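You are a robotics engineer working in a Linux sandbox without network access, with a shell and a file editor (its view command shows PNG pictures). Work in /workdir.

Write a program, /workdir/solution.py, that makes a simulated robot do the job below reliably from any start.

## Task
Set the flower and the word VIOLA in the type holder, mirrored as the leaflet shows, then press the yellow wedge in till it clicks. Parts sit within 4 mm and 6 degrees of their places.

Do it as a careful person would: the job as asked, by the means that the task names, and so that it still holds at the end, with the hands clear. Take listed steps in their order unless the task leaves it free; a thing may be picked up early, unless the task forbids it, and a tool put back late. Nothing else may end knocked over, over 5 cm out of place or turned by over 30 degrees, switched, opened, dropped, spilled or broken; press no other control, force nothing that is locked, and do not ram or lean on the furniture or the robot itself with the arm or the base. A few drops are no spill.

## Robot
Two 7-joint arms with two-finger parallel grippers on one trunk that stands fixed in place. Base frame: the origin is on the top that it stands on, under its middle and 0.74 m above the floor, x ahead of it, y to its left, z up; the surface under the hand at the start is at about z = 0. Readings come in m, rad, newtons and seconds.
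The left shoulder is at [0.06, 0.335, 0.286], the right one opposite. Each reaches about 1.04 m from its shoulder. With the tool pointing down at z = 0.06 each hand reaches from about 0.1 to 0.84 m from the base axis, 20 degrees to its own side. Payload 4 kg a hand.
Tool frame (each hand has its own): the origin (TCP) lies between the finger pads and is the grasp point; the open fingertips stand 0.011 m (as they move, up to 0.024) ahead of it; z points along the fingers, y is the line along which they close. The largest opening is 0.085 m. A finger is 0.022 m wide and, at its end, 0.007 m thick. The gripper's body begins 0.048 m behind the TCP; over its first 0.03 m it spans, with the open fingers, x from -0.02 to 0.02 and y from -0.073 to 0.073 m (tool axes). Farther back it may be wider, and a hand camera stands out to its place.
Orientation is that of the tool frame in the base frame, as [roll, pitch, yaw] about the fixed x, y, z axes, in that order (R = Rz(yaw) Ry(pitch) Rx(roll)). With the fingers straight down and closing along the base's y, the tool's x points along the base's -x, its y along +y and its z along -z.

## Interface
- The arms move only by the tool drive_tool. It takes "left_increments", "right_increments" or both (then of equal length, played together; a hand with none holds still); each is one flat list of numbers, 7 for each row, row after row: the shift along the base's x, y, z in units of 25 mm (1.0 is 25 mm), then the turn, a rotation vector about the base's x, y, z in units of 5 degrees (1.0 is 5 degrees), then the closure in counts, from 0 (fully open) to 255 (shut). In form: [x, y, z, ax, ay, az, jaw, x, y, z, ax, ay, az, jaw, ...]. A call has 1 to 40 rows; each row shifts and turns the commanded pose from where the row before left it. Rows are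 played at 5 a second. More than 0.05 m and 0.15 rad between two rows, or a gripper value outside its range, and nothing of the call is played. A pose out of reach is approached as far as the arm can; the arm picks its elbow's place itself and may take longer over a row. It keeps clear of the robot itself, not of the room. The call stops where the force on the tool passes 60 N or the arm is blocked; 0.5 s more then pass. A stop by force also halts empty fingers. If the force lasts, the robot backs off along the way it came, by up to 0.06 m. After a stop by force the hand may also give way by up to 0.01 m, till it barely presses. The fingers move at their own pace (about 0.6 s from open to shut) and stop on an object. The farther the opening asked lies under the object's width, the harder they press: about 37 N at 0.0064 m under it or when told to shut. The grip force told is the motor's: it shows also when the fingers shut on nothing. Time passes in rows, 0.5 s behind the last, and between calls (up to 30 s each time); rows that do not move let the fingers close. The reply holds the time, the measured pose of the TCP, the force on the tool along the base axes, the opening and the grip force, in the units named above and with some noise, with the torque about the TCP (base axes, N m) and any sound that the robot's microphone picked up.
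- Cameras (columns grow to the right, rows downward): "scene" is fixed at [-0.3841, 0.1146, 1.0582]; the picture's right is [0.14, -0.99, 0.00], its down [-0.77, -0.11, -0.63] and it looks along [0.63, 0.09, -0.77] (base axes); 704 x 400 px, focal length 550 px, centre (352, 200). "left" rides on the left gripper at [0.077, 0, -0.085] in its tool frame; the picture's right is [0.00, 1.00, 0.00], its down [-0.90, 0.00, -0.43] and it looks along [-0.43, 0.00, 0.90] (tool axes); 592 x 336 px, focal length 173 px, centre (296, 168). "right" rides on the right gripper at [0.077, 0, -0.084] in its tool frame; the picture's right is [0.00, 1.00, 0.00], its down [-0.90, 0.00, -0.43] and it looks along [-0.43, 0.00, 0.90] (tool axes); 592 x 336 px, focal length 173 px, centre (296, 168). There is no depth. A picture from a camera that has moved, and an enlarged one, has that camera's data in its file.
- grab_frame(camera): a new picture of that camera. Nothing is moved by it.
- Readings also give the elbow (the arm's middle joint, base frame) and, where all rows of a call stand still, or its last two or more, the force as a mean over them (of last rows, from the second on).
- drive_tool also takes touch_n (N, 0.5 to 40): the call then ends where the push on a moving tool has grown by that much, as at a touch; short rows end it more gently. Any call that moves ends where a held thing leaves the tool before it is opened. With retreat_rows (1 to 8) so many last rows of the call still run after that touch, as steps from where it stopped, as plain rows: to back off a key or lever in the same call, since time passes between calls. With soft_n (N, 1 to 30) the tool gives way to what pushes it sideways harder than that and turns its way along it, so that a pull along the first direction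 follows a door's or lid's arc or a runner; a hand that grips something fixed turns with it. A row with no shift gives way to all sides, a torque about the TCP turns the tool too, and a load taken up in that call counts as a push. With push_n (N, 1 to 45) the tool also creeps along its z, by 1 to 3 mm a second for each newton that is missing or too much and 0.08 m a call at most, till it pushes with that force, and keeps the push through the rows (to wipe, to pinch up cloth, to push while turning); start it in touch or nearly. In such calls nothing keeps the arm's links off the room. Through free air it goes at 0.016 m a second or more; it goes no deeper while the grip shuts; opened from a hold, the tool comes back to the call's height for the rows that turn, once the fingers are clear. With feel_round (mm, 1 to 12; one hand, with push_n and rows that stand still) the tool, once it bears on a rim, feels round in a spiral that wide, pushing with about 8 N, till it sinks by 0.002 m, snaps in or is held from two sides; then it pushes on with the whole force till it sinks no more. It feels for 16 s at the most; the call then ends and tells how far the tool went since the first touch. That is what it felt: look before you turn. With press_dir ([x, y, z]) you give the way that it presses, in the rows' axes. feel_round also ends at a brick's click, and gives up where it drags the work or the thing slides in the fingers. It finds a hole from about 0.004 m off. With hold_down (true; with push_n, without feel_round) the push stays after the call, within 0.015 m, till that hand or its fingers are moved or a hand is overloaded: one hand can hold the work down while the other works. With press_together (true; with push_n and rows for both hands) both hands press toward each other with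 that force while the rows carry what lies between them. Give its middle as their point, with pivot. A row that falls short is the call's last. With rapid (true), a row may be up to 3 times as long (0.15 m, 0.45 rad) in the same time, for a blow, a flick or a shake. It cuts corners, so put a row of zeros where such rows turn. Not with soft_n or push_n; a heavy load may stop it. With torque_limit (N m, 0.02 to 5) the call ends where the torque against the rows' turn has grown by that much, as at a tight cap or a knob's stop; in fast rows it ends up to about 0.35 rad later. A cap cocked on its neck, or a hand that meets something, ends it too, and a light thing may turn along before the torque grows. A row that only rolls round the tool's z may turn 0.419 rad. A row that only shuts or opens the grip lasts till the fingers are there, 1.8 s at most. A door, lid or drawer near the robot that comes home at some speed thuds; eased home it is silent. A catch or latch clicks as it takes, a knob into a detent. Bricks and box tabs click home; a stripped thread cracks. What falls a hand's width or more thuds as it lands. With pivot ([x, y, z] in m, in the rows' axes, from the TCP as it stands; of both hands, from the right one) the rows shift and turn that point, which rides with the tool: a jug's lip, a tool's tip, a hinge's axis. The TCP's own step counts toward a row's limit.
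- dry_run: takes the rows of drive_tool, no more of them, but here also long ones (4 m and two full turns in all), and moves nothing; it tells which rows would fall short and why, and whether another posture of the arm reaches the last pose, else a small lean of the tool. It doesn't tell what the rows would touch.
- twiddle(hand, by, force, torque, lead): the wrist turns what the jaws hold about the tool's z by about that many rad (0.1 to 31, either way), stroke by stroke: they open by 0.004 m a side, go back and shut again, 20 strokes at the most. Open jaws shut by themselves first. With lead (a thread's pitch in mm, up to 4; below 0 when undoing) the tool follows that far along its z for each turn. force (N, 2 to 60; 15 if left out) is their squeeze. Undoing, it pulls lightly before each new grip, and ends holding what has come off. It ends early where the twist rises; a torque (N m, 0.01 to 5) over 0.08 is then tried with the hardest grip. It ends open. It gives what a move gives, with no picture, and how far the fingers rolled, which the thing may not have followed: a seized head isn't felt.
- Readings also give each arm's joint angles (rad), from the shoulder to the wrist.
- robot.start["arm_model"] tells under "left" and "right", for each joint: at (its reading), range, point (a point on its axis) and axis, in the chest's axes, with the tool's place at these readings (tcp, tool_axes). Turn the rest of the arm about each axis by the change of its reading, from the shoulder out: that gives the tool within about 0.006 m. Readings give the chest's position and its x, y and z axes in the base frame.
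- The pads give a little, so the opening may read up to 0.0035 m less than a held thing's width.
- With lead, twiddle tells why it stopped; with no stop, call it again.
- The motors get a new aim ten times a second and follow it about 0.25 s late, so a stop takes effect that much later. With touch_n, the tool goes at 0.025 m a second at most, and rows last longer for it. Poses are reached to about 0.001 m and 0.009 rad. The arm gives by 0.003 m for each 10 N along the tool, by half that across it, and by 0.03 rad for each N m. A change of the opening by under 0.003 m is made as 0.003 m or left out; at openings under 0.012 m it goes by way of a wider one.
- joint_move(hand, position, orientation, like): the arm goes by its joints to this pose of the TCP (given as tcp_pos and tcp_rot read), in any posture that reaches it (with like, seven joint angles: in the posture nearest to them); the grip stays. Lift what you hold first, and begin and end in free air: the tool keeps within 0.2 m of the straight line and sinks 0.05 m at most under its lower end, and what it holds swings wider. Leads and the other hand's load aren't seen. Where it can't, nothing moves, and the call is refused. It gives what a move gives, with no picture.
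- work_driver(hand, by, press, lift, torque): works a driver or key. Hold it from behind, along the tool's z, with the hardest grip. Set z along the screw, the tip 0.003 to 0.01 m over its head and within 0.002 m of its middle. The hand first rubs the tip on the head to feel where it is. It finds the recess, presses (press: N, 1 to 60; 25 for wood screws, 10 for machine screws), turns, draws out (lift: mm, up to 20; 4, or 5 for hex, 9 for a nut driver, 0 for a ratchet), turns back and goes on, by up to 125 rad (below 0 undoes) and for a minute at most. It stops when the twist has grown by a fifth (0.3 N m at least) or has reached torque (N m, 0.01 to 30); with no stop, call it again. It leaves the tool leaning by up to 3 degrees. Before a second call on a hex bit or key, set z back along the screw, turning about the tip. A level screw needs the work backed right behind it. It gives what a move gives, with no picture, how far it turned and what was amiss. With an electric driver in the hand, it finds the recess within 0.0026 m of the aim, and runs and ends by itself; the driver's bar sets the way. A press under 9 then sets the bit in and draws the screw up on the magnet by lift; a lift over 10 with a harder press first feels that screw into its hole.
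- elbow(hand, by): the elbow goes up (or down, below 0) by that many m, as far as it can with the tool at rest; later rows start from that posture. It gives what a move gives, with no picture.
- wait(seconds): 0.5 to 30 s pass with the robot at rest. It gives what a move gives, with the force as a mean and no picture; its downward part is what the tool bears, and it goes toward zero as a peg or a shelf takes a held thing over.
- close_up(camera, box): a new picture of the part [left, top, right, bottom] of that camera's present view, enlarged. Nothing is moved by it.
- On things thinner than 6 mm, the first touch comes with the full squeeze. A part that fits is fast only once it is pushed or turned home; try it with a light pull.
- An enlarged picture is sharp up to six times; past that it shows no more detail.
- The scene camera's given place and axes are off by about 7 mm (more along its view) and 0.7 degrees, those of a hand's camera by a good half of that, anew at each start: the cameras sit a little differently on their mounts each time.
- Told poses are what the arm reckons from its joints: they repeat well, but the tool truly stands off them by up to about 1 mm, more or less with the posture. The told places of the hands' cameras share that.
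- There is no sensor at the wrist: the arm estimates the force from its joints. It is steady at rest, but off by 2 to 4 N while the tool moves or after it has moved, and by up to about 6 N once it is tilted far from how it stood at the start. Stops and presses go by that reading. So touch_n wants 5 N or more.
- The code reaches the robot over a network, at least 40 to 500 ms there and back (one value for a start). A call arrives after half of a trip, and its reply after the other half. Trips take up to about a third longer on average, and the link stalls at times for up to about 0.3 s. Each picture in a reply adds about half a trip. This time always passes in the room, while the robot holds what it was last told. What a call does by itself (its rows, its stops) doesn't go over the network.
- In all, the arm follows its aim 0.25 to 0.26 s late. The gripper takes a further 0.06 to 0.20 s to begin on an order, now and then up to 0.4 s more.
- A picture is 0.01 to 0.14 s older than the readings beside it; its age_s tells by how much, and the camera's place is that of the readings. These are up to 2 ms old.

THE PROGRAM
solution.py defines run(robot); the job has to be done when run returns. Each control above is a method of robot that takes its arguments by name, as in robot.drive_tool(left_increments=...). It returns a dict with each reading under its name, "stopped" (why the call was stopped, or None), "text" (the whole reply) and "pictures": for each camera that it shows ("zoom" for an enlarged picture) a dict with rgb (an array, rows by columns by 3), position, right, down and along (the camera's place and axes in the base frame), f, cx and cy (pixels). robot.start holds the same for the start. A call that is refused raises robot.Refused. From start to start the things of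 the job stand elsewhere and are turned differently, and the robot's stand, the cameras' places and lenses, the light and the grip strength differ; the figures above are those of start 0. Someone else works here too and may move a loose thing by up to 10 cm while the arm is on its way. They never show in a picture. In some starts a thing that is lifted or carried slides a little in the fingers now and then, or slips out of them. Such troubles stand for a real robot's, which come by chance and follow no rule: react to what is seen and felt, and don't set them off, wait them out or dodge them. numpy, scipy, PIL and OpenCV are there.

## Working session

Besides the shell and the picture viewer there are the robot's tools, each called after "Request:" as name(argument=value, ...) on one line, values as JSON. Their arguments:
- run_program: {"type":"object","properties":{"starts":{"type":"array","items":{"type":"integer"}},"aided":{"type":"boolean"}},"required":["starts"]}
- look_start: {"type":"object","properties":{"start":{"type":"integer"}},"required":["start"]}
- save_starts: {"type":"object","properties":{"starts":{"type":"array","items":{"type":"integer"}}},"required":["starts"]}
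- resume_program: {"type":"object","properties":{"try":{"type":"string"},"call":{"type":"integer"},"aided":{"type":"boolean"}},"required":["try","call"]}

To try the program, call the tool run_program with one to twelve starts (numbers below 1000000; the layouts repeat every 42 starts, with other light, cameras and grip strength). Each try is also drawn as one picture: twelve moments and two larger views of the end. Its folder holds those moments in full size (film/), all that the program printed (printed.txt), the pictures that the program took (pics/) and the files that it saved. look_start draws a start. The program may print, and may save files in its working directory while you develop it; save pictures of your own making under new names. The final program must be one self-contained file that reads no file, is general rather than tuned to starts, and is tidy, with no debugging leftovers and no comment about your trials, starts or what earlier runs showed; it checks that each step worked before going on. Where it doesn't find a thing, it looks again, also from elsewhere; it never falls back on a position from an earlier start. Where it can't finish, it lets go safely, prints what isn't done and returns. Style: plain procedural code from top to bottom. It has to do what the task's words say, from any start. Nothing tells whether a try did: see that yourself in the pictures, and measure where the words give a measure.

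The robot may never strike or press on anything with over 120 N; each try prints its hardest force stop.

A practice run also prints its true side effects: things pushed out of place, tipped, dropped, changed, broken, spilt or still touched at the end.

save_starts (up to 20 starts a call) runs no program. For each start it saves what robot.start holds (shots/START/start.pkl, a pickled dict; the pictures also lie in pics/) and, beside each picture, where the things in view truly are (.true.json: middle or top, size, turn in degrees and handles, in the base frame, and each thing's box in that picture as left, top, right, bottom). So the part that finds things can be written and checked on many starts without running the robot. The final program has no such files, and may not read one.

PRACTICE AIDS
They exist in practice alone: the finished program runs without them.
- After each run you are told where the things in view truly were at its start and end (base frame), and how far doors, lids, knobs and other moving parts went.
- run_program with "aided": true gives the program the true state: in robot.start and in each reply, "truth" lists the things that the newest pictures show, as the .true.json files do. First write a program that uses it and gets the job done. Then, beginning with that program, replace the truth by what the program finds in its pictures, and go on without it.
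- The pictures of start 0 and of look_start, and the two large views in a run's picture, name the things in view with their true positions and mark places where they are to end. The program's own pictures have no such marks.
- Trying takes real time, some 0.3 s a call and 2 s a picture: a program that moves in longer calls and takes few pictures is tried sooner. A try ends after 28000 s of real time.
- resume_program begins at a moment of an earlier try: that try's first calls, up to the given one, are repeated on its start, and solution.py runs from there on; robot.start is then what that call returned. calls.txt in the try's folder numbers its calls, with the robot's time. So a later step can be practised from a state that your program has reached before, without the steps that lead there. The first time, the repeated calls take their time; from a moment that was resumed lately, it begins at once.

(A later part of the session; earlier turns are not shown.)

```bash
cd /workdir; python sm.py 031 | sed -E 's/>inspect( ok\([^)]*\)){7}/>inspect7/; s/>inspect( ok\([^)]*\))*/>insp/g' | grep -A1 "FORCEDROP\|^031" | cut -c1-600
```

```text
031_start106  fl0:-0.9/0.0 Vl0:-0.3/-0.32
  132:I[l 0] >FORCEDROP noseat notravel NOFIT NOFIT notravel NOFIT NOFIT NOFIT >let_go END t253.6 cpu21
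031_start107  fl-10:-0.9/0.0 Vr0:-0.9/-0.0 Ir0:-0.4/0.0 Or0:-0.5/-0.0 Lr0:-0.3/-0.0 Al0:-0.5/-1.32
  226:w[l -40>50] h0.9 269:[l 0] >FORCEDROP noseat NOFIT NOFIT notravel NOFIT NOFIT >let_go END t370.4 cpu37
031_start108  fr0:-0.3/-0.0 Vl-20:-0.1/0.38 Il0:-0.8/-0.0 Ol0:-0.5/-0.02 Ll-10:0.2/-0.35
  204:A[r -10] >FORCEDROP noseat 241:[l 10] h-0.7 ok(-0.0)
  283:w[r -40>50] h1.2 327:[l 0] h0.8 ok(0.0) >press_wedge {['heard: snap']} >insp7 >let_go END t378.1 cpu28
031_start109  fl0:-0.1/0.0
  68:V[r 0] slid(0.0,-3.0,3) h0.7 ok(-0.0) Ir0:0.1/-0.66 Ol0:0.1/0.0 Ll0:0.1/0.0 Al0:0.5/0.0
  219:w[l 0>0] h0.1 243:[r -40>50] SLIP notravel nodown 274:[lx 0>0] h0.1 311:[l -40>50] h1.6 350:[l 0] >FORCEDROP noseat 376:[lx 0 BLIND45] notake 391:[lx 0 BLIND45] notake 405:[lx 0 BLIND45] notake 419:[lx 0 BLIND45] notake 433:[lx -15 BLIND45] notake 447:[lx 15 BLIND45] notake 469:[rx 0 BLIND45] notake 479:[rx 0 BLIND45] notake 482:[lx 0 BLIND45] notake 498:[lx 0 BLIND45] notake 510:[lx 0 BLIND45] notake 522:[rx 0 BLIND45] notake 547:[lx 30 BLIND45] notake 570:[lx -30 BLIND45] notake NOPLAN 583:[lx 0 BLIND45] notake 601:[lx -15 BLIND45] notake 614:[rx 0 BLIND45] notake 624:[rx 0 BLIND45] no
031_start110  fl0:0.3/0.0 Vl-10:-0.5/0.0 Il0:0.1/-0.64 Or30:-0.7/-0.9
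  178:L[l 10] >FORCEDROP noseat NOFIT NOFIT NOFIT 254:[rx 0 BLIND45] notake NOFIT NOFIT NOFIT 303:[rx 0 BLIND45] notake NOFIT NOFIT NOFIT 350:[rx 0 BLIND45] notake NOFIT NOFIT NOFIT 396:[rx 0 BLIND45] notake NOFIT NOFIT NOFIT 442:[lx 0 BLIND45] notake NOFIT NOFIT NOFIT 490:[rx 0 BLIND45] notake NOFIT NOFIT NOFIT 546:[lx 0 BLIND45] notake NOFIT NOFIT NOFIT 602:[rx -15 BLIND45] NOFIT notake NOFIT NOFIT NOFIT 648:[lx -15 BLIND45] notake NOFIT NOFIT NOFIT 698:[rx 15 BLIND45] notake NOFIT NOFIT NOFIT 753:[lx 15 BLIND45] notake NOFIT NOFIT NOFIT 802:[lx 15 BLIND45] notake NOFIT NOFIT NOFIT 858:[lx -
031_start111  fr-10:-0.9/0.0 Vr0:-0.7/-0.0
  111:I[l 0] DQ h0.1 ok(-0.0)
  152:O[r -10] >FORCEDROP noseat 190:[lx 15 BLIND45] notake notravel NOFIT NOFIT notravel NOFIT NOFIT >let_go END t285.9 cpu22
```

```bash
cd /workdir; ls; wc -l src/*; cat build.sh
```

```text
a.txt
b.txt
build.sh
calib.py
calib2.py
chk.py
dev.py
ed.py
explib.py
kin.py
kin0.py
lg.sh
m.png
m2.png
o1.txt
o2.txt
padfit.py
pics
plane.py
runs
shots
sm.py
solution.py
src
start0
t1.py
t10.py
t2.py
t20.py
t21.py
t22.py
t23.py
t24.py
t25.py
t26.py
t27.py
t28.py
t29.py
t3.py
t30.py
t31.py
t32.py
t33.py
t34.py
t35.py
t36.py
t4.py
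t40.py
t41.py
t42.py
t43.py
t44.py
t5.py
t6.py
t7.py
t8.py
t9.py
tmp
tools.py
v1.py
v10.py
v11.py
v12.py
v2.py
v3.py
v4.py
v5.py
v6.py
v7.py
v8.py
v9.py
  144 src/a_head.py
  251 src/b_arm.py
  119 src/c_cam.py
   54 src/d_room.py
  164 src/e_parts.py
   93 src/f_holder.py
  129 src/g_search.py
  180 src/h_plan.py
  324 src/i_work.py
   15 src/x_survey.py
  103 src/z_dev.py
 1576 total
#!/bin/bash
cd /workdir && python - "$@" <<'P'
import glob,sys
s='\n\n\n'.join(open(f).read().strip('\n') for f in sorted(glob.glob('src/[a-w]_*.py')))+'\n'
if sys.argv[1:]!=['final']: s+=open('src/z_dev.py').read()
else: s=''.join(l for l in s.splitlines(True) if 'JOB.share' not in l)
open('solution.py','w').write(s); compile(s,'s','exec'); print(len(s.splitlines()),'lines')
P
```

```bash
cd /workdir; cat src/i_work*
```

```text
# ---------------------------------------------------------------- handling the parts

def holding():
    """Whether the part is still between the fingers."""
    if JOB.held is None:
        return False
    gap, grip = gap_of(JOB.held.hand), JOB.held.grip
    return (6 * MM if grip.blind else grip.width - 5 * MM) < gap < grip.width + 5 * MM


def approach(hand, posture, low):
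    """Take a hand to its posture over a pose; where it cannot get there and down, that pose is barred to it."""
    if park(other_hand(hand)) and travel(hand, posture) and in_reach(hand, low):
        return True
    if JOB.held is None or holding():
        JOB.barred.append((hand, low))
    return False


def look_again(hand, name):
    """Measure a part and its neighbours anew from close by; tells whether the part is still there."""
    JOB.earlier = {name: JOB.places.pop(name)}
    middle = JOB.earlier[name][:3, 3]
    near = {other: JOB.places.pop(other) for other, pose in list(JOB.places.items())
            if np.linalg.norm(pose[:3, 3] - middle) < 0.065}
    view = look_at(hand, middle, 0.17)
    if on_holder(middle):
        refit_holder(view)
    identify_round(view, middle, 0.07)
    JOB.places = {**near, **JOB.places}
    return name in JOB.places


def grip_pose(name, move):
    """Where the tool is to take a part, going by the last look; None if the part lies otherwise than was thought."""
    pose = min(twins(name, JOB.places[name]), key=lambda twin: apart(twin, move.start)[1])
    as_thought = close_to(pose, move.start, *((5 * MM, np.inf) if move.grip.blind else (12 * MM, 10 * DEG)))
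    low = (move.start if move.grip.blind else pose) @ move.grip.pose
    return low if as_thought and finger_room(name, low, move.grip) > 1 * MM else None


def take(name, move):
    """Pick a part up as planned; tells whether that was done. A grip that misses or keeps being put off is barred."""
    hand, gap, planned = move.hand, move.grip.width + PLAY, move.start @ move.grip.pose
    set_jaws(hand, gap)
    if not approach(hand, move.first, planned):
        return False
    low = grip_pose(name, move) if look_again(hand, name) else None
    JOB.surprises = JOB.surprises + 1 if low is None else 0
    if JOB.surprises > 3:
        JOB.barred.append((hand, planned))
    if low is None:
        return False
    drive(hand, shifted(low, PLUNGE * UP))
    if drive(hand, low, 5 * MM, touch_n=7) < 3 * MM:
        set_jaws(hand, 0)
        JOB.held = SimpleNamespace(hand=hand, name=name, grip=move.grip, pose=np.linalg.inv(move.grip.pose))
    JOB.misses = 0 if holding() else JOB.misses + 1
    if holding():
        del JOB.places[name]
    else:
        JOB.barred.append((hand, low))
        JOB.held = None
        set_jaws(hand, gap)
    retreat(hand, low)
    return holding()


def measure_held():
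    """See how the held part sits between the pads, since it may have slid or turned."""
    held = JOB.held
    taken = tool_pose(held.hand) @ np.linalg.inv(held.grip.pose)
    view = look_at(held.hand, taken[:3, 3], 0.085)
    slips = grid(np.arange(-6, 6.1, 0.5) * MM, np.arange(-4, 14.1, 0.5) * MM, np.arange(-24, 25, 3) * DEG)
    aside, down, turn = slips.reshape(-1, 3).T
    hinge = view.tool[:3, 1]
    trials = pose_of(Rotation.from_rotvec(np.outer(turn, hinge)).as_matrix() @ taken[:3, :3],
                     taken[:3, 3] + np.outer(aside, np.cross(hinge, UP)) - np.outer(down, UP))
    handicaps = np.abs(aside) / (1.2 * MM) + np.abs(down) / (3 * MM) + np.abs(turn) / (5 * DEG)
    edges, blur = visible_edges(view, held.name, taken), 0.4 * MM / pixel_size(view, taken[:3, 3])
    held.pose = between(view.tool, best_on_edges(view, edges, trials, blur, handicaps))
    JOB.share = agreement(view, held.name, view.tool @ held.pose), between(taken, view.tool @ held.pose)


def lower(goal):
    """Bring the held part straight down to a pose until it bears on something; tells how far above the pose it is."""
    hand, low = JOB.held.hand, goal @ np.linalg.inv(JOB.held.pose)
    drive(hand, shifted(low, PLUNGE * UP))
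    if holding():
        drive(hand, shifted(low, -9 * MM * UP), 3 * MM, touch_n=6)
    return tool_pose(hand)[2, 3] - low[2, 3]


def release():
    """Open the jaws a little and lift the hand clear."""
    hand = JOB.held.hand
    set_jaws(hand, JOB.held.grip.width + PLAY)
    JOB.held = None
    retreat(hand, JOB.aims[hand])


def set_down(move):
    """Put the held part on the table as planned; tells whether that was done."""
    name = JOB.held.name
    if not approach(move.hand, move.second, move.goal @ move.grip.pose) or not holding():
        return False
    if not move.grip.blind:
        measure_held()
    height = lower(move.goal)
    if holding() and height < 20 * MM:
        release()
        if not move.grip.blind:
            JOB.places[name] = move.goal
        return True
    if holding():
        JOB.barred.append((move.hand, move.goal @ move.grip.pose))
    retreat(move.hand, move.goal @ move.grip.pose)
    return False


def put_aside():
    """Put the held part on any free spot of the table."""
    hand, name, grip = JOB.held.hand, JOB.held.name, JOB.held.grip
    here = SimpleNamespace(hand=hand, grip=grip, pose=None, joints=joints_of(hand)[None], costs=np.zeros(1))
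    rests = sorted((turn for turn in resting_turns() if suits(grip, turn)), key=lambda turn: turn[2] @ grip.pose[:3, 2])
    for spot in free_spots(name, tool_pose(hand)[:3, 3]):
        move = min(drops(name, here, rests[:1], spot), key=lambda move: move.cost, default=None)
        if not holding() or (move and set_down(move)):
            return


def check_holder(hand, point):
    """Measure the holder anew, from above a point of it; tells whether it is where it was."""
    return refit_holder(look_at(hand, point + 0.03 * tool_pose(hand)[:3, 0], 0.42))


def slide_home(hand):
    """Slide the held block along the channel; tells whether it came up against its neighbour or the stop."""
    drive(hand, shifted(tool_pose(hand), 0.7 * MM * UP))
    beyond = shifted(JOB.aims[hand], (STANDOFF + 10 * MM) * JOB.holder[:3, 0])
    return drive(hand, beyond, 1 * MM, touch_n=6) > 2.5 * MM


def seat(move):
    """Lower the held part into the channel and slide it up to its neighbour; tells whether it was left there."""
    hand, name, slot = move.hand, JOB.held.name, slot_of(JOB.held.name)
    if not approach(hand, move.second, move.goal @ move.grip.pose):
        return False
    standoff = 0 if name == 'wedge' else STANDOFF
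    for nudge in np.array([(0, 0, 0), (-1, 0, 0), (0, 1, 0), (0, -1, 0), (1, 0, 0)]) * 1.5 * MM:
        if not holding():
            return False
        measure_held()
        if not check_holder(hand, move.goal[:3, 3]):
            JOB.doubt = True
            return False
        tips = apply(np.linalg.inv(JOB.held.pose), np.array([(-PAD, 0, TIP), (PAD, 0, TIP)]))
        if tips[:, 2].min() + HALF[name][2] < 8 * MM or (JOB.set and tips[:, 0].max() > HALF[name][0] + 3 * MM):
            return False
        JOB.clicked = False
        height = lower(JOB.holder @ shifted(slot, nudge - (standoff, 0, 0)))
        lowered = holding() and height < (8 * MM if name == 'wedge' else 5.5 * MM)
        if lowered and (name == 'wedge' or slide_home(hand)):
            release()
            return True
        retreat(hand, move.goal @ move.grip.pose)
        if lowered:
            break
    JOB.barred.append((hand, move.goal @ move.grip.pose))
    JOB.doubt = True
    return False


def offset_of(view, name, least):
    """How far a block is seen off its slot, along and across the channel.

    It is infinite if the block is turned round, or if less than the given share of it shows the right colour.
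    """
    slot, line = JOB.holder @ slot_of(name), JOB.set
    guesses = [(name, slot @ pose_of(about(2, turn))) for turn in ([0] if name in REVERSIBLE else [0, np.pi])]
    JOB.set = [other for other in line if other != name]
    pose = matches(view, slot[:3, 3], guesses, 6 * MM, 0.3 * MM)[0][2]
    JOB.set = line
    seen_top, due_top = (apply(either, HALF[name] * UP)[0] for either in (pose, slot))
    offset = (on_plane(view, project(view, seen_top), due_top) - due_top) @ slot[:3, :2]
    JOB.share = agreement(view, name, pose), *(offset / MM)
    return offset if agreement(view, name, pose) > least and apart(slot, pose)[1] < 1 else np.full(2, np.inf)


def seen_set(view, name, least):
    """Whether a picture shows a part in its slot.

    The holder's place along the channel is first taken from the block before it, or from the first block itself.
    """
    along = offset_of(view, LINE[max(LINE.index(name) - 1, 0)], least)[0]
    if np.isfinite(along):
        JOB.holder = shifted(JOB.holder, along * JOB.holder[:3, 0])
    if name == 'wedge':
        top = apply(JOB.holder @ slot_of(name), grid((-5, 0, 5), (-11, 0, 11), [15]).reshape(-1, 3) * MM)
        JOB.share = sample(materials(view) == YELLOW, project(view, top)).mean(), 0, 0
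        return sample(materials(view) == YELLOW, project(view, top)).mean() > 0.85
    return np.abs(offset_of(view, name, least)).max() < 3.3 * MM


def inspect():
    """Look at the line from above; gives those of the parts set so far that are not seen in their slots."""
    wrong = list(JOB.set)
    for view in lookouts():
        close = look_at(view.hand, JOB.holder[:3, 3], 0.3)
        if refit_holder(close):
            wrong = [name for name in wrong if not seen_set(close, name, 0.4)]
        if not wrong:
            break
    return wrong


def review():
    """After a mishap at the holder, find it anew and take back the last blocks that are no longer in place."""
    if not any(find_holder(view) for view in lookouts()):
        raise Trouble('the type holder is not to be seen')
    wrong = inspect()
    while JOB.set and JOB.set[-1] in wrong:
        JOB.set.pop()
    JOB.doubt = False


def next_move(name):
    """A planned move for a part that lies flat on the table, else a rescue; or None."""
    if on_holder(JOB.places[name][:3, 3]):
        return plan_rescue(name)
    if JOB.misses > 1:
        return plan_rescue(name) or plan(name)
    return plan(name) or plan_rescue(name)


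def set_line():
    """Move part after part, each as often as needed, till all are seen in their slots; gives the hand used last."""
    hand, relooks = None, 4
    for _ in range(90):
        if JOB.doubt:
            review()
        name = LINE[len(JOB.set)]
        search(name, hand)
        move = next_move(name)
        if move is None:
            if not relooks:
                raise Trouble(f'the {name} cannot be reached')
            hand, relooks, JOB.barred = None, relooks - 1, []
            del JOB.places[name]
            continue
        hand = move.hand
        if take(name, move):
            if move.grip.blind:
                JOB.doubt = True
            elif not move.sets:
                set_down(move)
            elif seat(move) and seen_set(look_at(hand, move.goal[:3, 3], 0.16), name, 0.65):
                JOB.set.append(name)
        if holding():
            put_aside()
        if holding():
            break
        if len(JOB.set) == len(LINE):
            return hand
        if JOB.held:
            print(f'The {name} slipped out of the fingers and is sought again.')
        JOB.held = None
    raise Trouble(f'the {name} could not be set')


def press_wedge(hand):
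    """Press on the wedge with the shut fingers, harder each time, till it clicks."""
    top = JOB.holder @ shifted(slot_of('wedge'), HALF['wedge'][2] * UP)
    for force in (20, 28, 36, 40):
        set_jaws(hand, 0)
        rotation = JOB.aims[hand][:3, :3]
        lowest = TIP * rotation[:, 2] - PAD * np.clip(10 * rotation[2, 0], -1, 1) * rotation[:, 0]
        touch = pose_of(rotation, top[:3, 3] - 1 * MM * top[:3, 0] - lowest)
        drive(hand, shifted(touch, 0.01 * UP))
        drive(hand, shifted(touch, -0.025 * UP), 2 * MM, touch_n=force)
        rise(hand, touch[2, 3] + 0.02)
        if JOB.clicked:
            return
    raise Trouble('the wedge did not click')


def let_go():
    """Put down whatever is still held and take both hands away."""
    if holding():
        put_aside()
    if holding():
        hand = JOB.held.hand
        drive(hand, shifted(JOB.aims[hand], -JOB.aims[hand][2, 3] * UP), 5 * MM, touch_n=6)
        release()
    for hand in HANDS + HANDS:
        park(hand)
    for hand in HANDS:
        set_jaws(hand, OPEN)


def begin(robot):
    """Set up what is known before anything has been seen."""
    start = robot.start
    JOB.robot, JOB.reading = robot, start
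    JOB.arms = {hand: read_arm(start['arm_model'][hand], start['chest position']) for hand in HANDS}
    JOB.aims = {hand: tool_pose(hand) for hand in HANDS}
    JOB.parked = {hand: robot_solids(hand, PARK) for hand in HANDS}
    JOB.closure, JOB.mounts, JOB.tints = dict.fromkeys(HANDS, 0), dict.fromkeys(HANDS, MOUNT), {}
    JOB.to_wall, JOB.to_tall, JOB.back = np.ones(CELLS), -np.ones(CELLS), np.zeros(3)
    JOB.holder, JOB.places, JOB.earlier, JOB.set, JOB.held = None, {}, {}, [], None
    JOB.barred, JOB.misses, JOB.surprises, JOB.doubt, JOB.clicked = [], 0, 0, False, False


def run(robot):
    """Survey the table, set the line, press the wedge in, check the result and take the hands away."""
    begin(robot)
    try:
        survey()
        press_wedge(set_line())
        wrong = inspect()
        print('Not seen in place: ' + ', '.join(wrong) if wrong else 'The line is set and the wedge has clicked.')
    except (Trouble, robot.Refused) as trouble:
        print(f'Not done, because {trouble}. Still to set: {", ".join(LINE[len(JOB.set):]) or "nothing"}.')
    let_go()
```

```bash
cd /workdir; cat src/g_search* src/h_plan*
```

```text
# ---------------------------------------------------------------- finding the parts

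def resting_turns():
    """The ways to lie on the table: upright, on each of the four sides, upside down."""
    return [about(axis, angle * DEG) for axis, angle in ((0, 0), (1, -90), (0, 90), (0, 180), (1, 90), (0, -90))]


def resting_point(view, pixel):
    """Where the middle of a part seen at this pixel lies: on the table, in the channel, on its rim or on the line."""
    points = np.array([on_plane(view, pixel, height * MM * UP) for height in (13, 29, 40, 55)])
    below = holder_solids() + [part_solid(name, JOB.holder @ slot_of(name)) for name in JOB.set]
    return points[np.append(gaps_to(below, points[:3]) > 4 * MM, True).argmax()]


def on_holder(point):
    """Whether a part with its middle at this point lies too high to be on the table."""
    return point[2] > 20 * MM


def strangers(view):
    """Where a picture shows wood or yellow that no known part accounts for: (point, whether yellow)."""
    size, seen = view.pose[2, 3] / view.f, materials(view)
    known = cv2.dilate(sketch_known(np.zeros(seen.shape, np.uint8), view), disc(int(4 * MM / size) + 1))
    rest = cv2.morphologyEx(np.uint8(np.isin(seen, WARM) & (known == 0)), cv2.MORPH_OPEN, disc(int(3 * MM / size)))
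    _, labels, stats, middles = cv2.connectedComponentsWithStats(rest)
    beside_table = labels[cv2.dilate(bare_table(view), disc(int(5 * MM / size) + 3)) > 0]
    found = []
    for label in 1 + np.argsort(-stats[1:, cv2.CC_STAT_AREA]):
        blob = labels == label
        depth = cv2.distanceTransform(np.uint8(blob), cv2.DIST_L2, 3)
        core = np.argwhere(depth >= 0.7 * depth.max())[:, ::-1]
        pixel = core[np.linalg.norm(core - middles[label], axis=1).argmin()] + 0.5
        point = resting_point(view, pixel)
        slant = view.f / np.linalg.norm([*(pixel - view.centre), view.f])
        area = blob.sum() * pixel_size(view, point) ** 2 * slant / MM ** 2
        border = -0.01 if np.isin(seen[blob], (RED, YELLOW)).mean() > 0.1 else 0.02
        in_room = pixel_size(view, point) > 0 and on_map(JOB.to_edge, point) > border and on_map(JOB.to_tall, point) > 0
        thick = depth.max() * pixel_size(view, point) > 4 * MM
        if 120 < area < 5000 and in_room and (thick if on_holder(point) else label in beside_table):
            found.append((point, np.mean(seen[blob] == YELLOW) > 0.4))
    return found


def identify(view, point, yellow):
    """Note which part lies at a point of a close picture, if any does.

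    Only a block that has gone missing can lie on its side or face, so that is tried last and for those
    alone. What lies on the holder may be askew in any way; it is taken for the part that is to be set next.
    """
    blocks, turns = [name for name in WIDTHS if name not in JOB.set], resting_turns()
    if on_holder(point):
        name = LINE[len(JOB.set)]
        if yellow == (name == 'wedge'):
            JOB.places.setdefault(name, pose_of(JOB.holder[:3, :3], point))
        return
    upright = [(name, turns[0]) for name in blocks]
    fallen = [(name, turn) for name in blocks if name in LINE and name not in JOB.places for turn in turns[1:]]
    fits, share = [], 0
    for kinds in [[('wedge', turn) for turn in turns[:4]]] if yellow else [upright, fallen]:
        if kinds and share < 0.72:
            fits.append(recognise(view, point, kinds))
            _, name, pose = max(fits, key=lambda fit: fit[0])
            share = agreement(view, name, pose) - (spill(view, pose) if yellow else 0)
    apart_from_others = gaps_to(obstacles(name), pose[None, :3, 3]) > 1 * MM
    near_enough = apart(JOB.holder, pose)[0] < apart(JOB.holder, JOB.places.get(name, pose))[0] + 0.15
    if share > (0.7 if yellow or turns_needed(pose) else 0.55) and apart_from_others and near_enough:
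        JOB.places[name] = pose


def identify_round(view, middle, radius):
    """Note all unknown parts that a close picture shows round a point."""
    tried = []
    for _ in range(8):
        fresh = [(point, yellow) for point, yellow in strangers(view) if np.linalg.norm(point - middle) < radius
                 and all(np.linalg.norm(point - old) > 8 * MM for old in tried)]
        if not fresh:
            return
        tried.append(fresh[0][0])
        identify(view, *fresh[0])


def scan(view, wanted=lambda point: True):
    """Look closely at each thing in a wide picture that is not yet accounted for."""
    for point, _ in strangers(view):
        if wanted(point) and apart(JOB.holder, pose_of(position=point))[0] < 0.7:
            identify_round(look_at(view.hand, point, 0.14), point, 0.04)


def lookouts():
    """Take the hands to one lookout after the other, and give a wide picture from each."""
    for posture, hand in product(LOOKOUTS, HANDS):
        if park(other_hand(hand)) and travel(hand, posture):
            yield look(hand)


def survey():
    """Calibrate the cameras, map the room, and find the holder and the parts."""
    for hand in HANDS:
        rise(hand, 0.36)
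    views = []
    for hand in HANDS + HANDS:
        park(hand)
    for hand in HANDS:
        calibrated = calibrate(hand)
        views.append(look(hand))
        if not travel(hand, LOOKOUTS[0]) or not (calibrated or calibrate(hand)):
            raise Trouble(f'the {hand} camera cannot be calibrated')
        views.append(look(hand))
        learn_tint(views[-1])
    map_room(views)
    views = views[1::2]
    if not any(find_holder(view) for view in views) and not any(find_holder(view) for view in lookouts()):
        raise Trouble('the type holder is not to be seen')
    for view in views:
        if apart(view.tool, tool_pose(view.hand))[0] < 0.01:
            scan(view, lambda point: view.hand == 'right' or point[1] > 0)


def search(name, hand):
    """Find a part whose place is not known: from where the hand is, then from the lookouts."""
    if name not in JOB.places and hand:
        scan(look(hand))
    views = lookouts()
    while name not in JOB.places:
        view = next(views, None)
        if view is None:
            raise Trouble(f'the {name} is not to be seen')
        find_holder(view)
        scan(view)
# ---------------------------------------------------------------- planning a move

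def slot_of(name):
    """Where a part is to end, in the holder's frame; the wedge goes into the middle of what is left."""
    face = STOP - sum(2 * HALF[other][0] for other in LINE[:LINE.index(name)])
    return pose_of(position=((face - STOP) / 2 if name == 'wedge' else face - HALF[name][0], 0, FLOOR + HALF[name][2]))


def twins(name, pose):
    """The poses that look the same as this one; of a fallen block the face is not to be relied on."""
    return [pose, pose @ pose_of(about(2, np.pi))] if name in REVERSIBLE or turns_needed(pose) else [pose]


@lru_cache(maxsize=None)
def grips_of(name):
    """The ways to hold a part, each with the tool's pose in the part's frame.

    The pads stay clear of any face that the part may rest on. In a grip that is to set the part,
    they also stay above the holder's walls and off the neighbour.
    """
    half, grips = HALF[name], []
    for across, angle, flip in product((1, 0, 2), np.arange(0, 360, 10) * DEG, (0, np.pi)):
        rotation = [about(2, 90 * DEG), np.eye(3), about(0, 90 * DEG)][across] @ about(1, angle) @ about(2, flip)
        relief = RELIEF if across == 2 and FACES[name] else 0
        tip, (sin, _, cos) = 6 * MM * rotation[:, 2] + relief / 2 * UP, rotation[:, 2] * [1, 1, -1]
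        for down in np.vstack([np.eye(3), -np.eye(3)]):
            if down @ rotation[:, 2] > np.cos(51 * DEG):
                tip -= down * max(tip @ down + PAD * abs(down @ rotation[:, 0]) + 2 * MM - abs(down @ half), 0)
        sets = across == 1 and cos > np.cos(31 * DEG)
        if sets:
            overhang = PAD * cos + 11.5 * MM * max(-sin, 0) / cos + (3 * MM if name == 'wedge' else 1 * MM)
            aside = 0 if name == LINE[0] else min(half[0] - overhang, 0)
            tip = np.array([aside, 0, 12.5 * MM + PAD * abs(sin) - half[2]])
        pose = pose_of(rotation, tip - TIP * rotation[:, 2])
        pad = apply(pose, grid(np.arange(-10.5, 11), [0], np.arange(-10, 23)).reshape(-1, 3) * MM)
        area = (np.abs(pad) < half).all(1).sum()
        if area > 35:
            grips.append(SimpleNamespace(pose=pose, width=2 * half[across] + relief, sets=sets, blind=False,
                                         cost=max(130 - area, 0) / 80))
    return grips


def suits(grip, pose):
    """Whether a grip comes from above, with level jaws and the camera clear of the table, when the part lies so."""
    camera_side, sideways, upward = pose[2, :3] @ grip.pose[:3, :3]
    return abs(sideways) < 0.1 and -upward > np.cos((53 if camera_side > 0 else 43) * DEG)


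def obstacles(name):
    """The holder and all known parts but this one."""
    return [part_solid(*part) for part in known_parts() if part[0] != name] + holder_solids(-1.5 * MM)


def finger_room(name, tool, grip):
    """How near the gripper comes to other things on its way down to a pose, and as it shuts in a blind grip."""
    balls = np.vstack([tool_balls(gap) for gap in [grip.width + PLAY] + [30 * MM, 10 * MM] * grip.blind])
    centres = apply(tool, balls[:, :3]) + np.arange(0, 0.04, 0.006)[:, None, None] * UP
    return (gaps_to(obstacles(name), centres) - balls[:, 3]).min()


def stance(hand, name, pose, grip):
    """The postures, with their costs, from which a hand can come straight down on a part; or None."""
    low, gap = pose @ grip.pose, grip.width + PLAY
    if any(hand == who and close_to(low, where, 12 * MM, 5 * DEG) for who, where in JOB.barred):
        return None
    room = finger_room(name, low, grip)
    high = postures(hand, above(low)) if room > 1.5 * MM else []
    if len(high) == 0:
        return None
    halfway = settle(hand, high, shifted(low, PLUNGE * UP))[0]
    down, there = settle(hand, halfway, low)
    way = np.vstack([high, halfway, down])
    slack = joint_room(hand, way).reshape(3, -1).min(0)
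    free = clearance(hand, way, gap, -1, JOB.parked[other_hand(hand)]).reshape(3, len(high), -1).min((0, 2))
    good = there & (slack > 0.06) & (free > 0) & (np.abs(down - high).max(1) < 0.6)
    lean = np.arccos(np.clip(-low[2, 2], -1, 1)) * (1.5 if low[2, 0] < 0 else 1)
    shoulder, elbow = link_frames(hand, down)[:, (1, 3), 2, 3].T
    costs = (4 * np.maximum(0.3 - slack, 0) + 30 * np.maximum(0.03 - free, 0) - 2 * (elbow - shoulder - 0.42)
             + lean + grip.cost + 150 * max(6 * MM - room, 0) * (not (grip.sets and pose[2, 3] > 0.025)))
    if not good.any():
        return None
    return SimpleNamespace(hand=hand, grip=grip, pose=pose, joints=high[good], costs=costs[good])


def link(pick, drop):
    """The cheapest move made of a stance to take a part and one to put it down."""
    costs = ((pick.costs + 0.1 * np.abs(pick.joints - joints_of(pick.hand)).sum(1))[:, None] + drop.costs
             + 0.15 * np.abs(pick.joints[:, None] - drop.joints).sum(2))
    i, j = np.unravel_index(costs.argmin(), costs.shape)
    return SimpleNamespace(hand=pick.hand, grip=pick.grip, start=pick.pose, goal=drop.pose, first=pick.joints[i],
                           second=drop.joints[j], cost=costs[i, j], sets=False)


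def picks(name, pose, wanted):
    """The stances for taking a part, with the hands and grips that are wanted."""
    for hand, grip, twin in product(HANDS, grips_of(name), twins(name, pose)):
        if (grip.sets or twin is pose) and suits(grip, twin) and wanted(hand, grip):
            yield from filter(None, [stance(hand, name, twin, grip)])


def righter_rests(grip, pose):
    """The ways to put a part down in this grip that leave it nearer to upright than it is."""
    return [turn for turn in resting_turns() if turns_needed(turn) < turns_needed(pose) and suits(grip, turn)]


def free_spots(name, near):
    """Spots of bare table with room all round, the handiest first."""
    spots = grid(np.arange(0.2, 0.61, 0.05), np.arange(-0.5, 0.51, 0.05), [0]).reshape(-1, 3)
    room = np.min([gaps_to(obstacles(name), spots), on_map(JOB.to_thing, spots) + 0.03,
                   on_map(JOB.to_tall, spots) - 0.05, on_map(JOB.to_edge, spots) - 0.02], 0)
    detour = np.linalg.norm(spots - near, axis=1) + np.linalg.norm(spots - JOB.holder[:3, 3], axis=1)
    costs = detour + 2 * np.abs(spots[:, 0] - 0.38) + 40 * np.maximum(0.07 - room, 0)
    return spots[room > 0.05][np.argsort(costs[room > 0.05])]


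def drops(name, pick, rests, spot):
    """The moves that take a part to a spot of the table, resting in one of the given ways."""
    for rest, yaw in product(rests, np.arange(0, 360, 30) * DEG):
        pose = pose_of(about(2, yaw) @ rest, spot + height_of(name, rest) * UP)
        drop = stance(pick.hand, name, pose, pick.grip)
        if drop:
            yield link(pick, drop)


def plan(name):
    """The next move of a part: to its slot if that can be done, else to a spot from where it can go on; or None."""
    def useful(pose):
        if turns_needed(pose):
            return picks(name, pose, lambda hand, grip: righter_rests(grip, pose))
        return picks(name, pose, lambda hand, grip: seats.get((hand, id(grip))))

    def onward_cost(pick):
        return pick.costs.min() + (0 if turns_needed(pick.pose) else seats[pick.hand, id(pick.grip)].costs.min())

    def rests(pick):
        return righter_rests(pick.grip, start) or [turn for turn in resting_turns() if turn[2] @ pick.pose[2, :3] > 0.9]

    start, slot = JOB.places[name], JOB.holder @ slot_of(name)
    seats = {(hand, id(grip)): stance(hand, name, slot, grip) for hand in HANDS for grip in grips_of(name) if grip.sets}
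    if not any(seats.values()):
        return None
    ways = list(useful(start))
    if ways and not turns_needed(start):
        move = min((link(pick, seats[pick.hand, id(pick.grip)]) for pick in ways), key=lambda move: move.cost)
        move.sets = True
        return move
    for ways in (ways, picks(name, start, lambda hand, grip: True)):
        ways, options = sorted(ways, key=lambda pick: pick.costs.min())[:6], []
        for spot in free_spots(name, start[:3, 3])[:50:2]:
            moves = [move for pick in ways for move in drops(name, pick, rests(pick), spot)]
            for move in sorted(moves, key=lambda move: move.cost)[:12]:
                options += [(move.cost + onward_cost(pick), move) for pick in useful(move.goal)]
            if len({id(move) for _, move in options}) > 12:
                break
        if options:
            return min(options, key=lambda option: option[0])[1]
    return None


def blind_grips(name, pose):
    """Wide grips for a part whose turn is not known, each as deep and as central as the things round it allow.

    The jaws rather shut across the channel; after each miss, the other direction is preferred.
    """
    shifts = sorted(product(range(-12, 13, 3), [0], (-10, -5, -1, 2)), key=lambda shift: abs(shift[0]) + shift[2])
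    for quarter, tilt, width in product(range(4), np.arange(-30, 31, 15) * DEG, (45, 36, 28)):
        for shift in shifts:
            tip = pose_of(about(2, quarter * 90 * DEG)) @ pose_of(about(1, np.pi + tilt), np.multiply(shift, MM))
            grip = SimpleNamespace(pose=tip @ pose_of(position=-TIP * UP), width=width * MM, sets=False, blind=True,
                                   cost=(abs(shift[0]) + shift[2] - width) / 8 + 5 * ((quarter + JOB.misses) % 2))
            if finger_room(name, pose @ grip.pose, grip) > 1.5 * MM:
                yield grip
                break


def plan_rescue(name):
    """A move that only picks up a part which lies askew; or None."""
    pose = pose_of(JOB.holder[:3, :3], JOB.places[name][:3, 3])
    ways = filter(None, (stance(hand, name, pose, grip) for grip in blind_grips(name, pose) for hand in HANDS))
    return min((link(pick, pick) for pick in ways), key=lambda move: move.cost, default=None)
```

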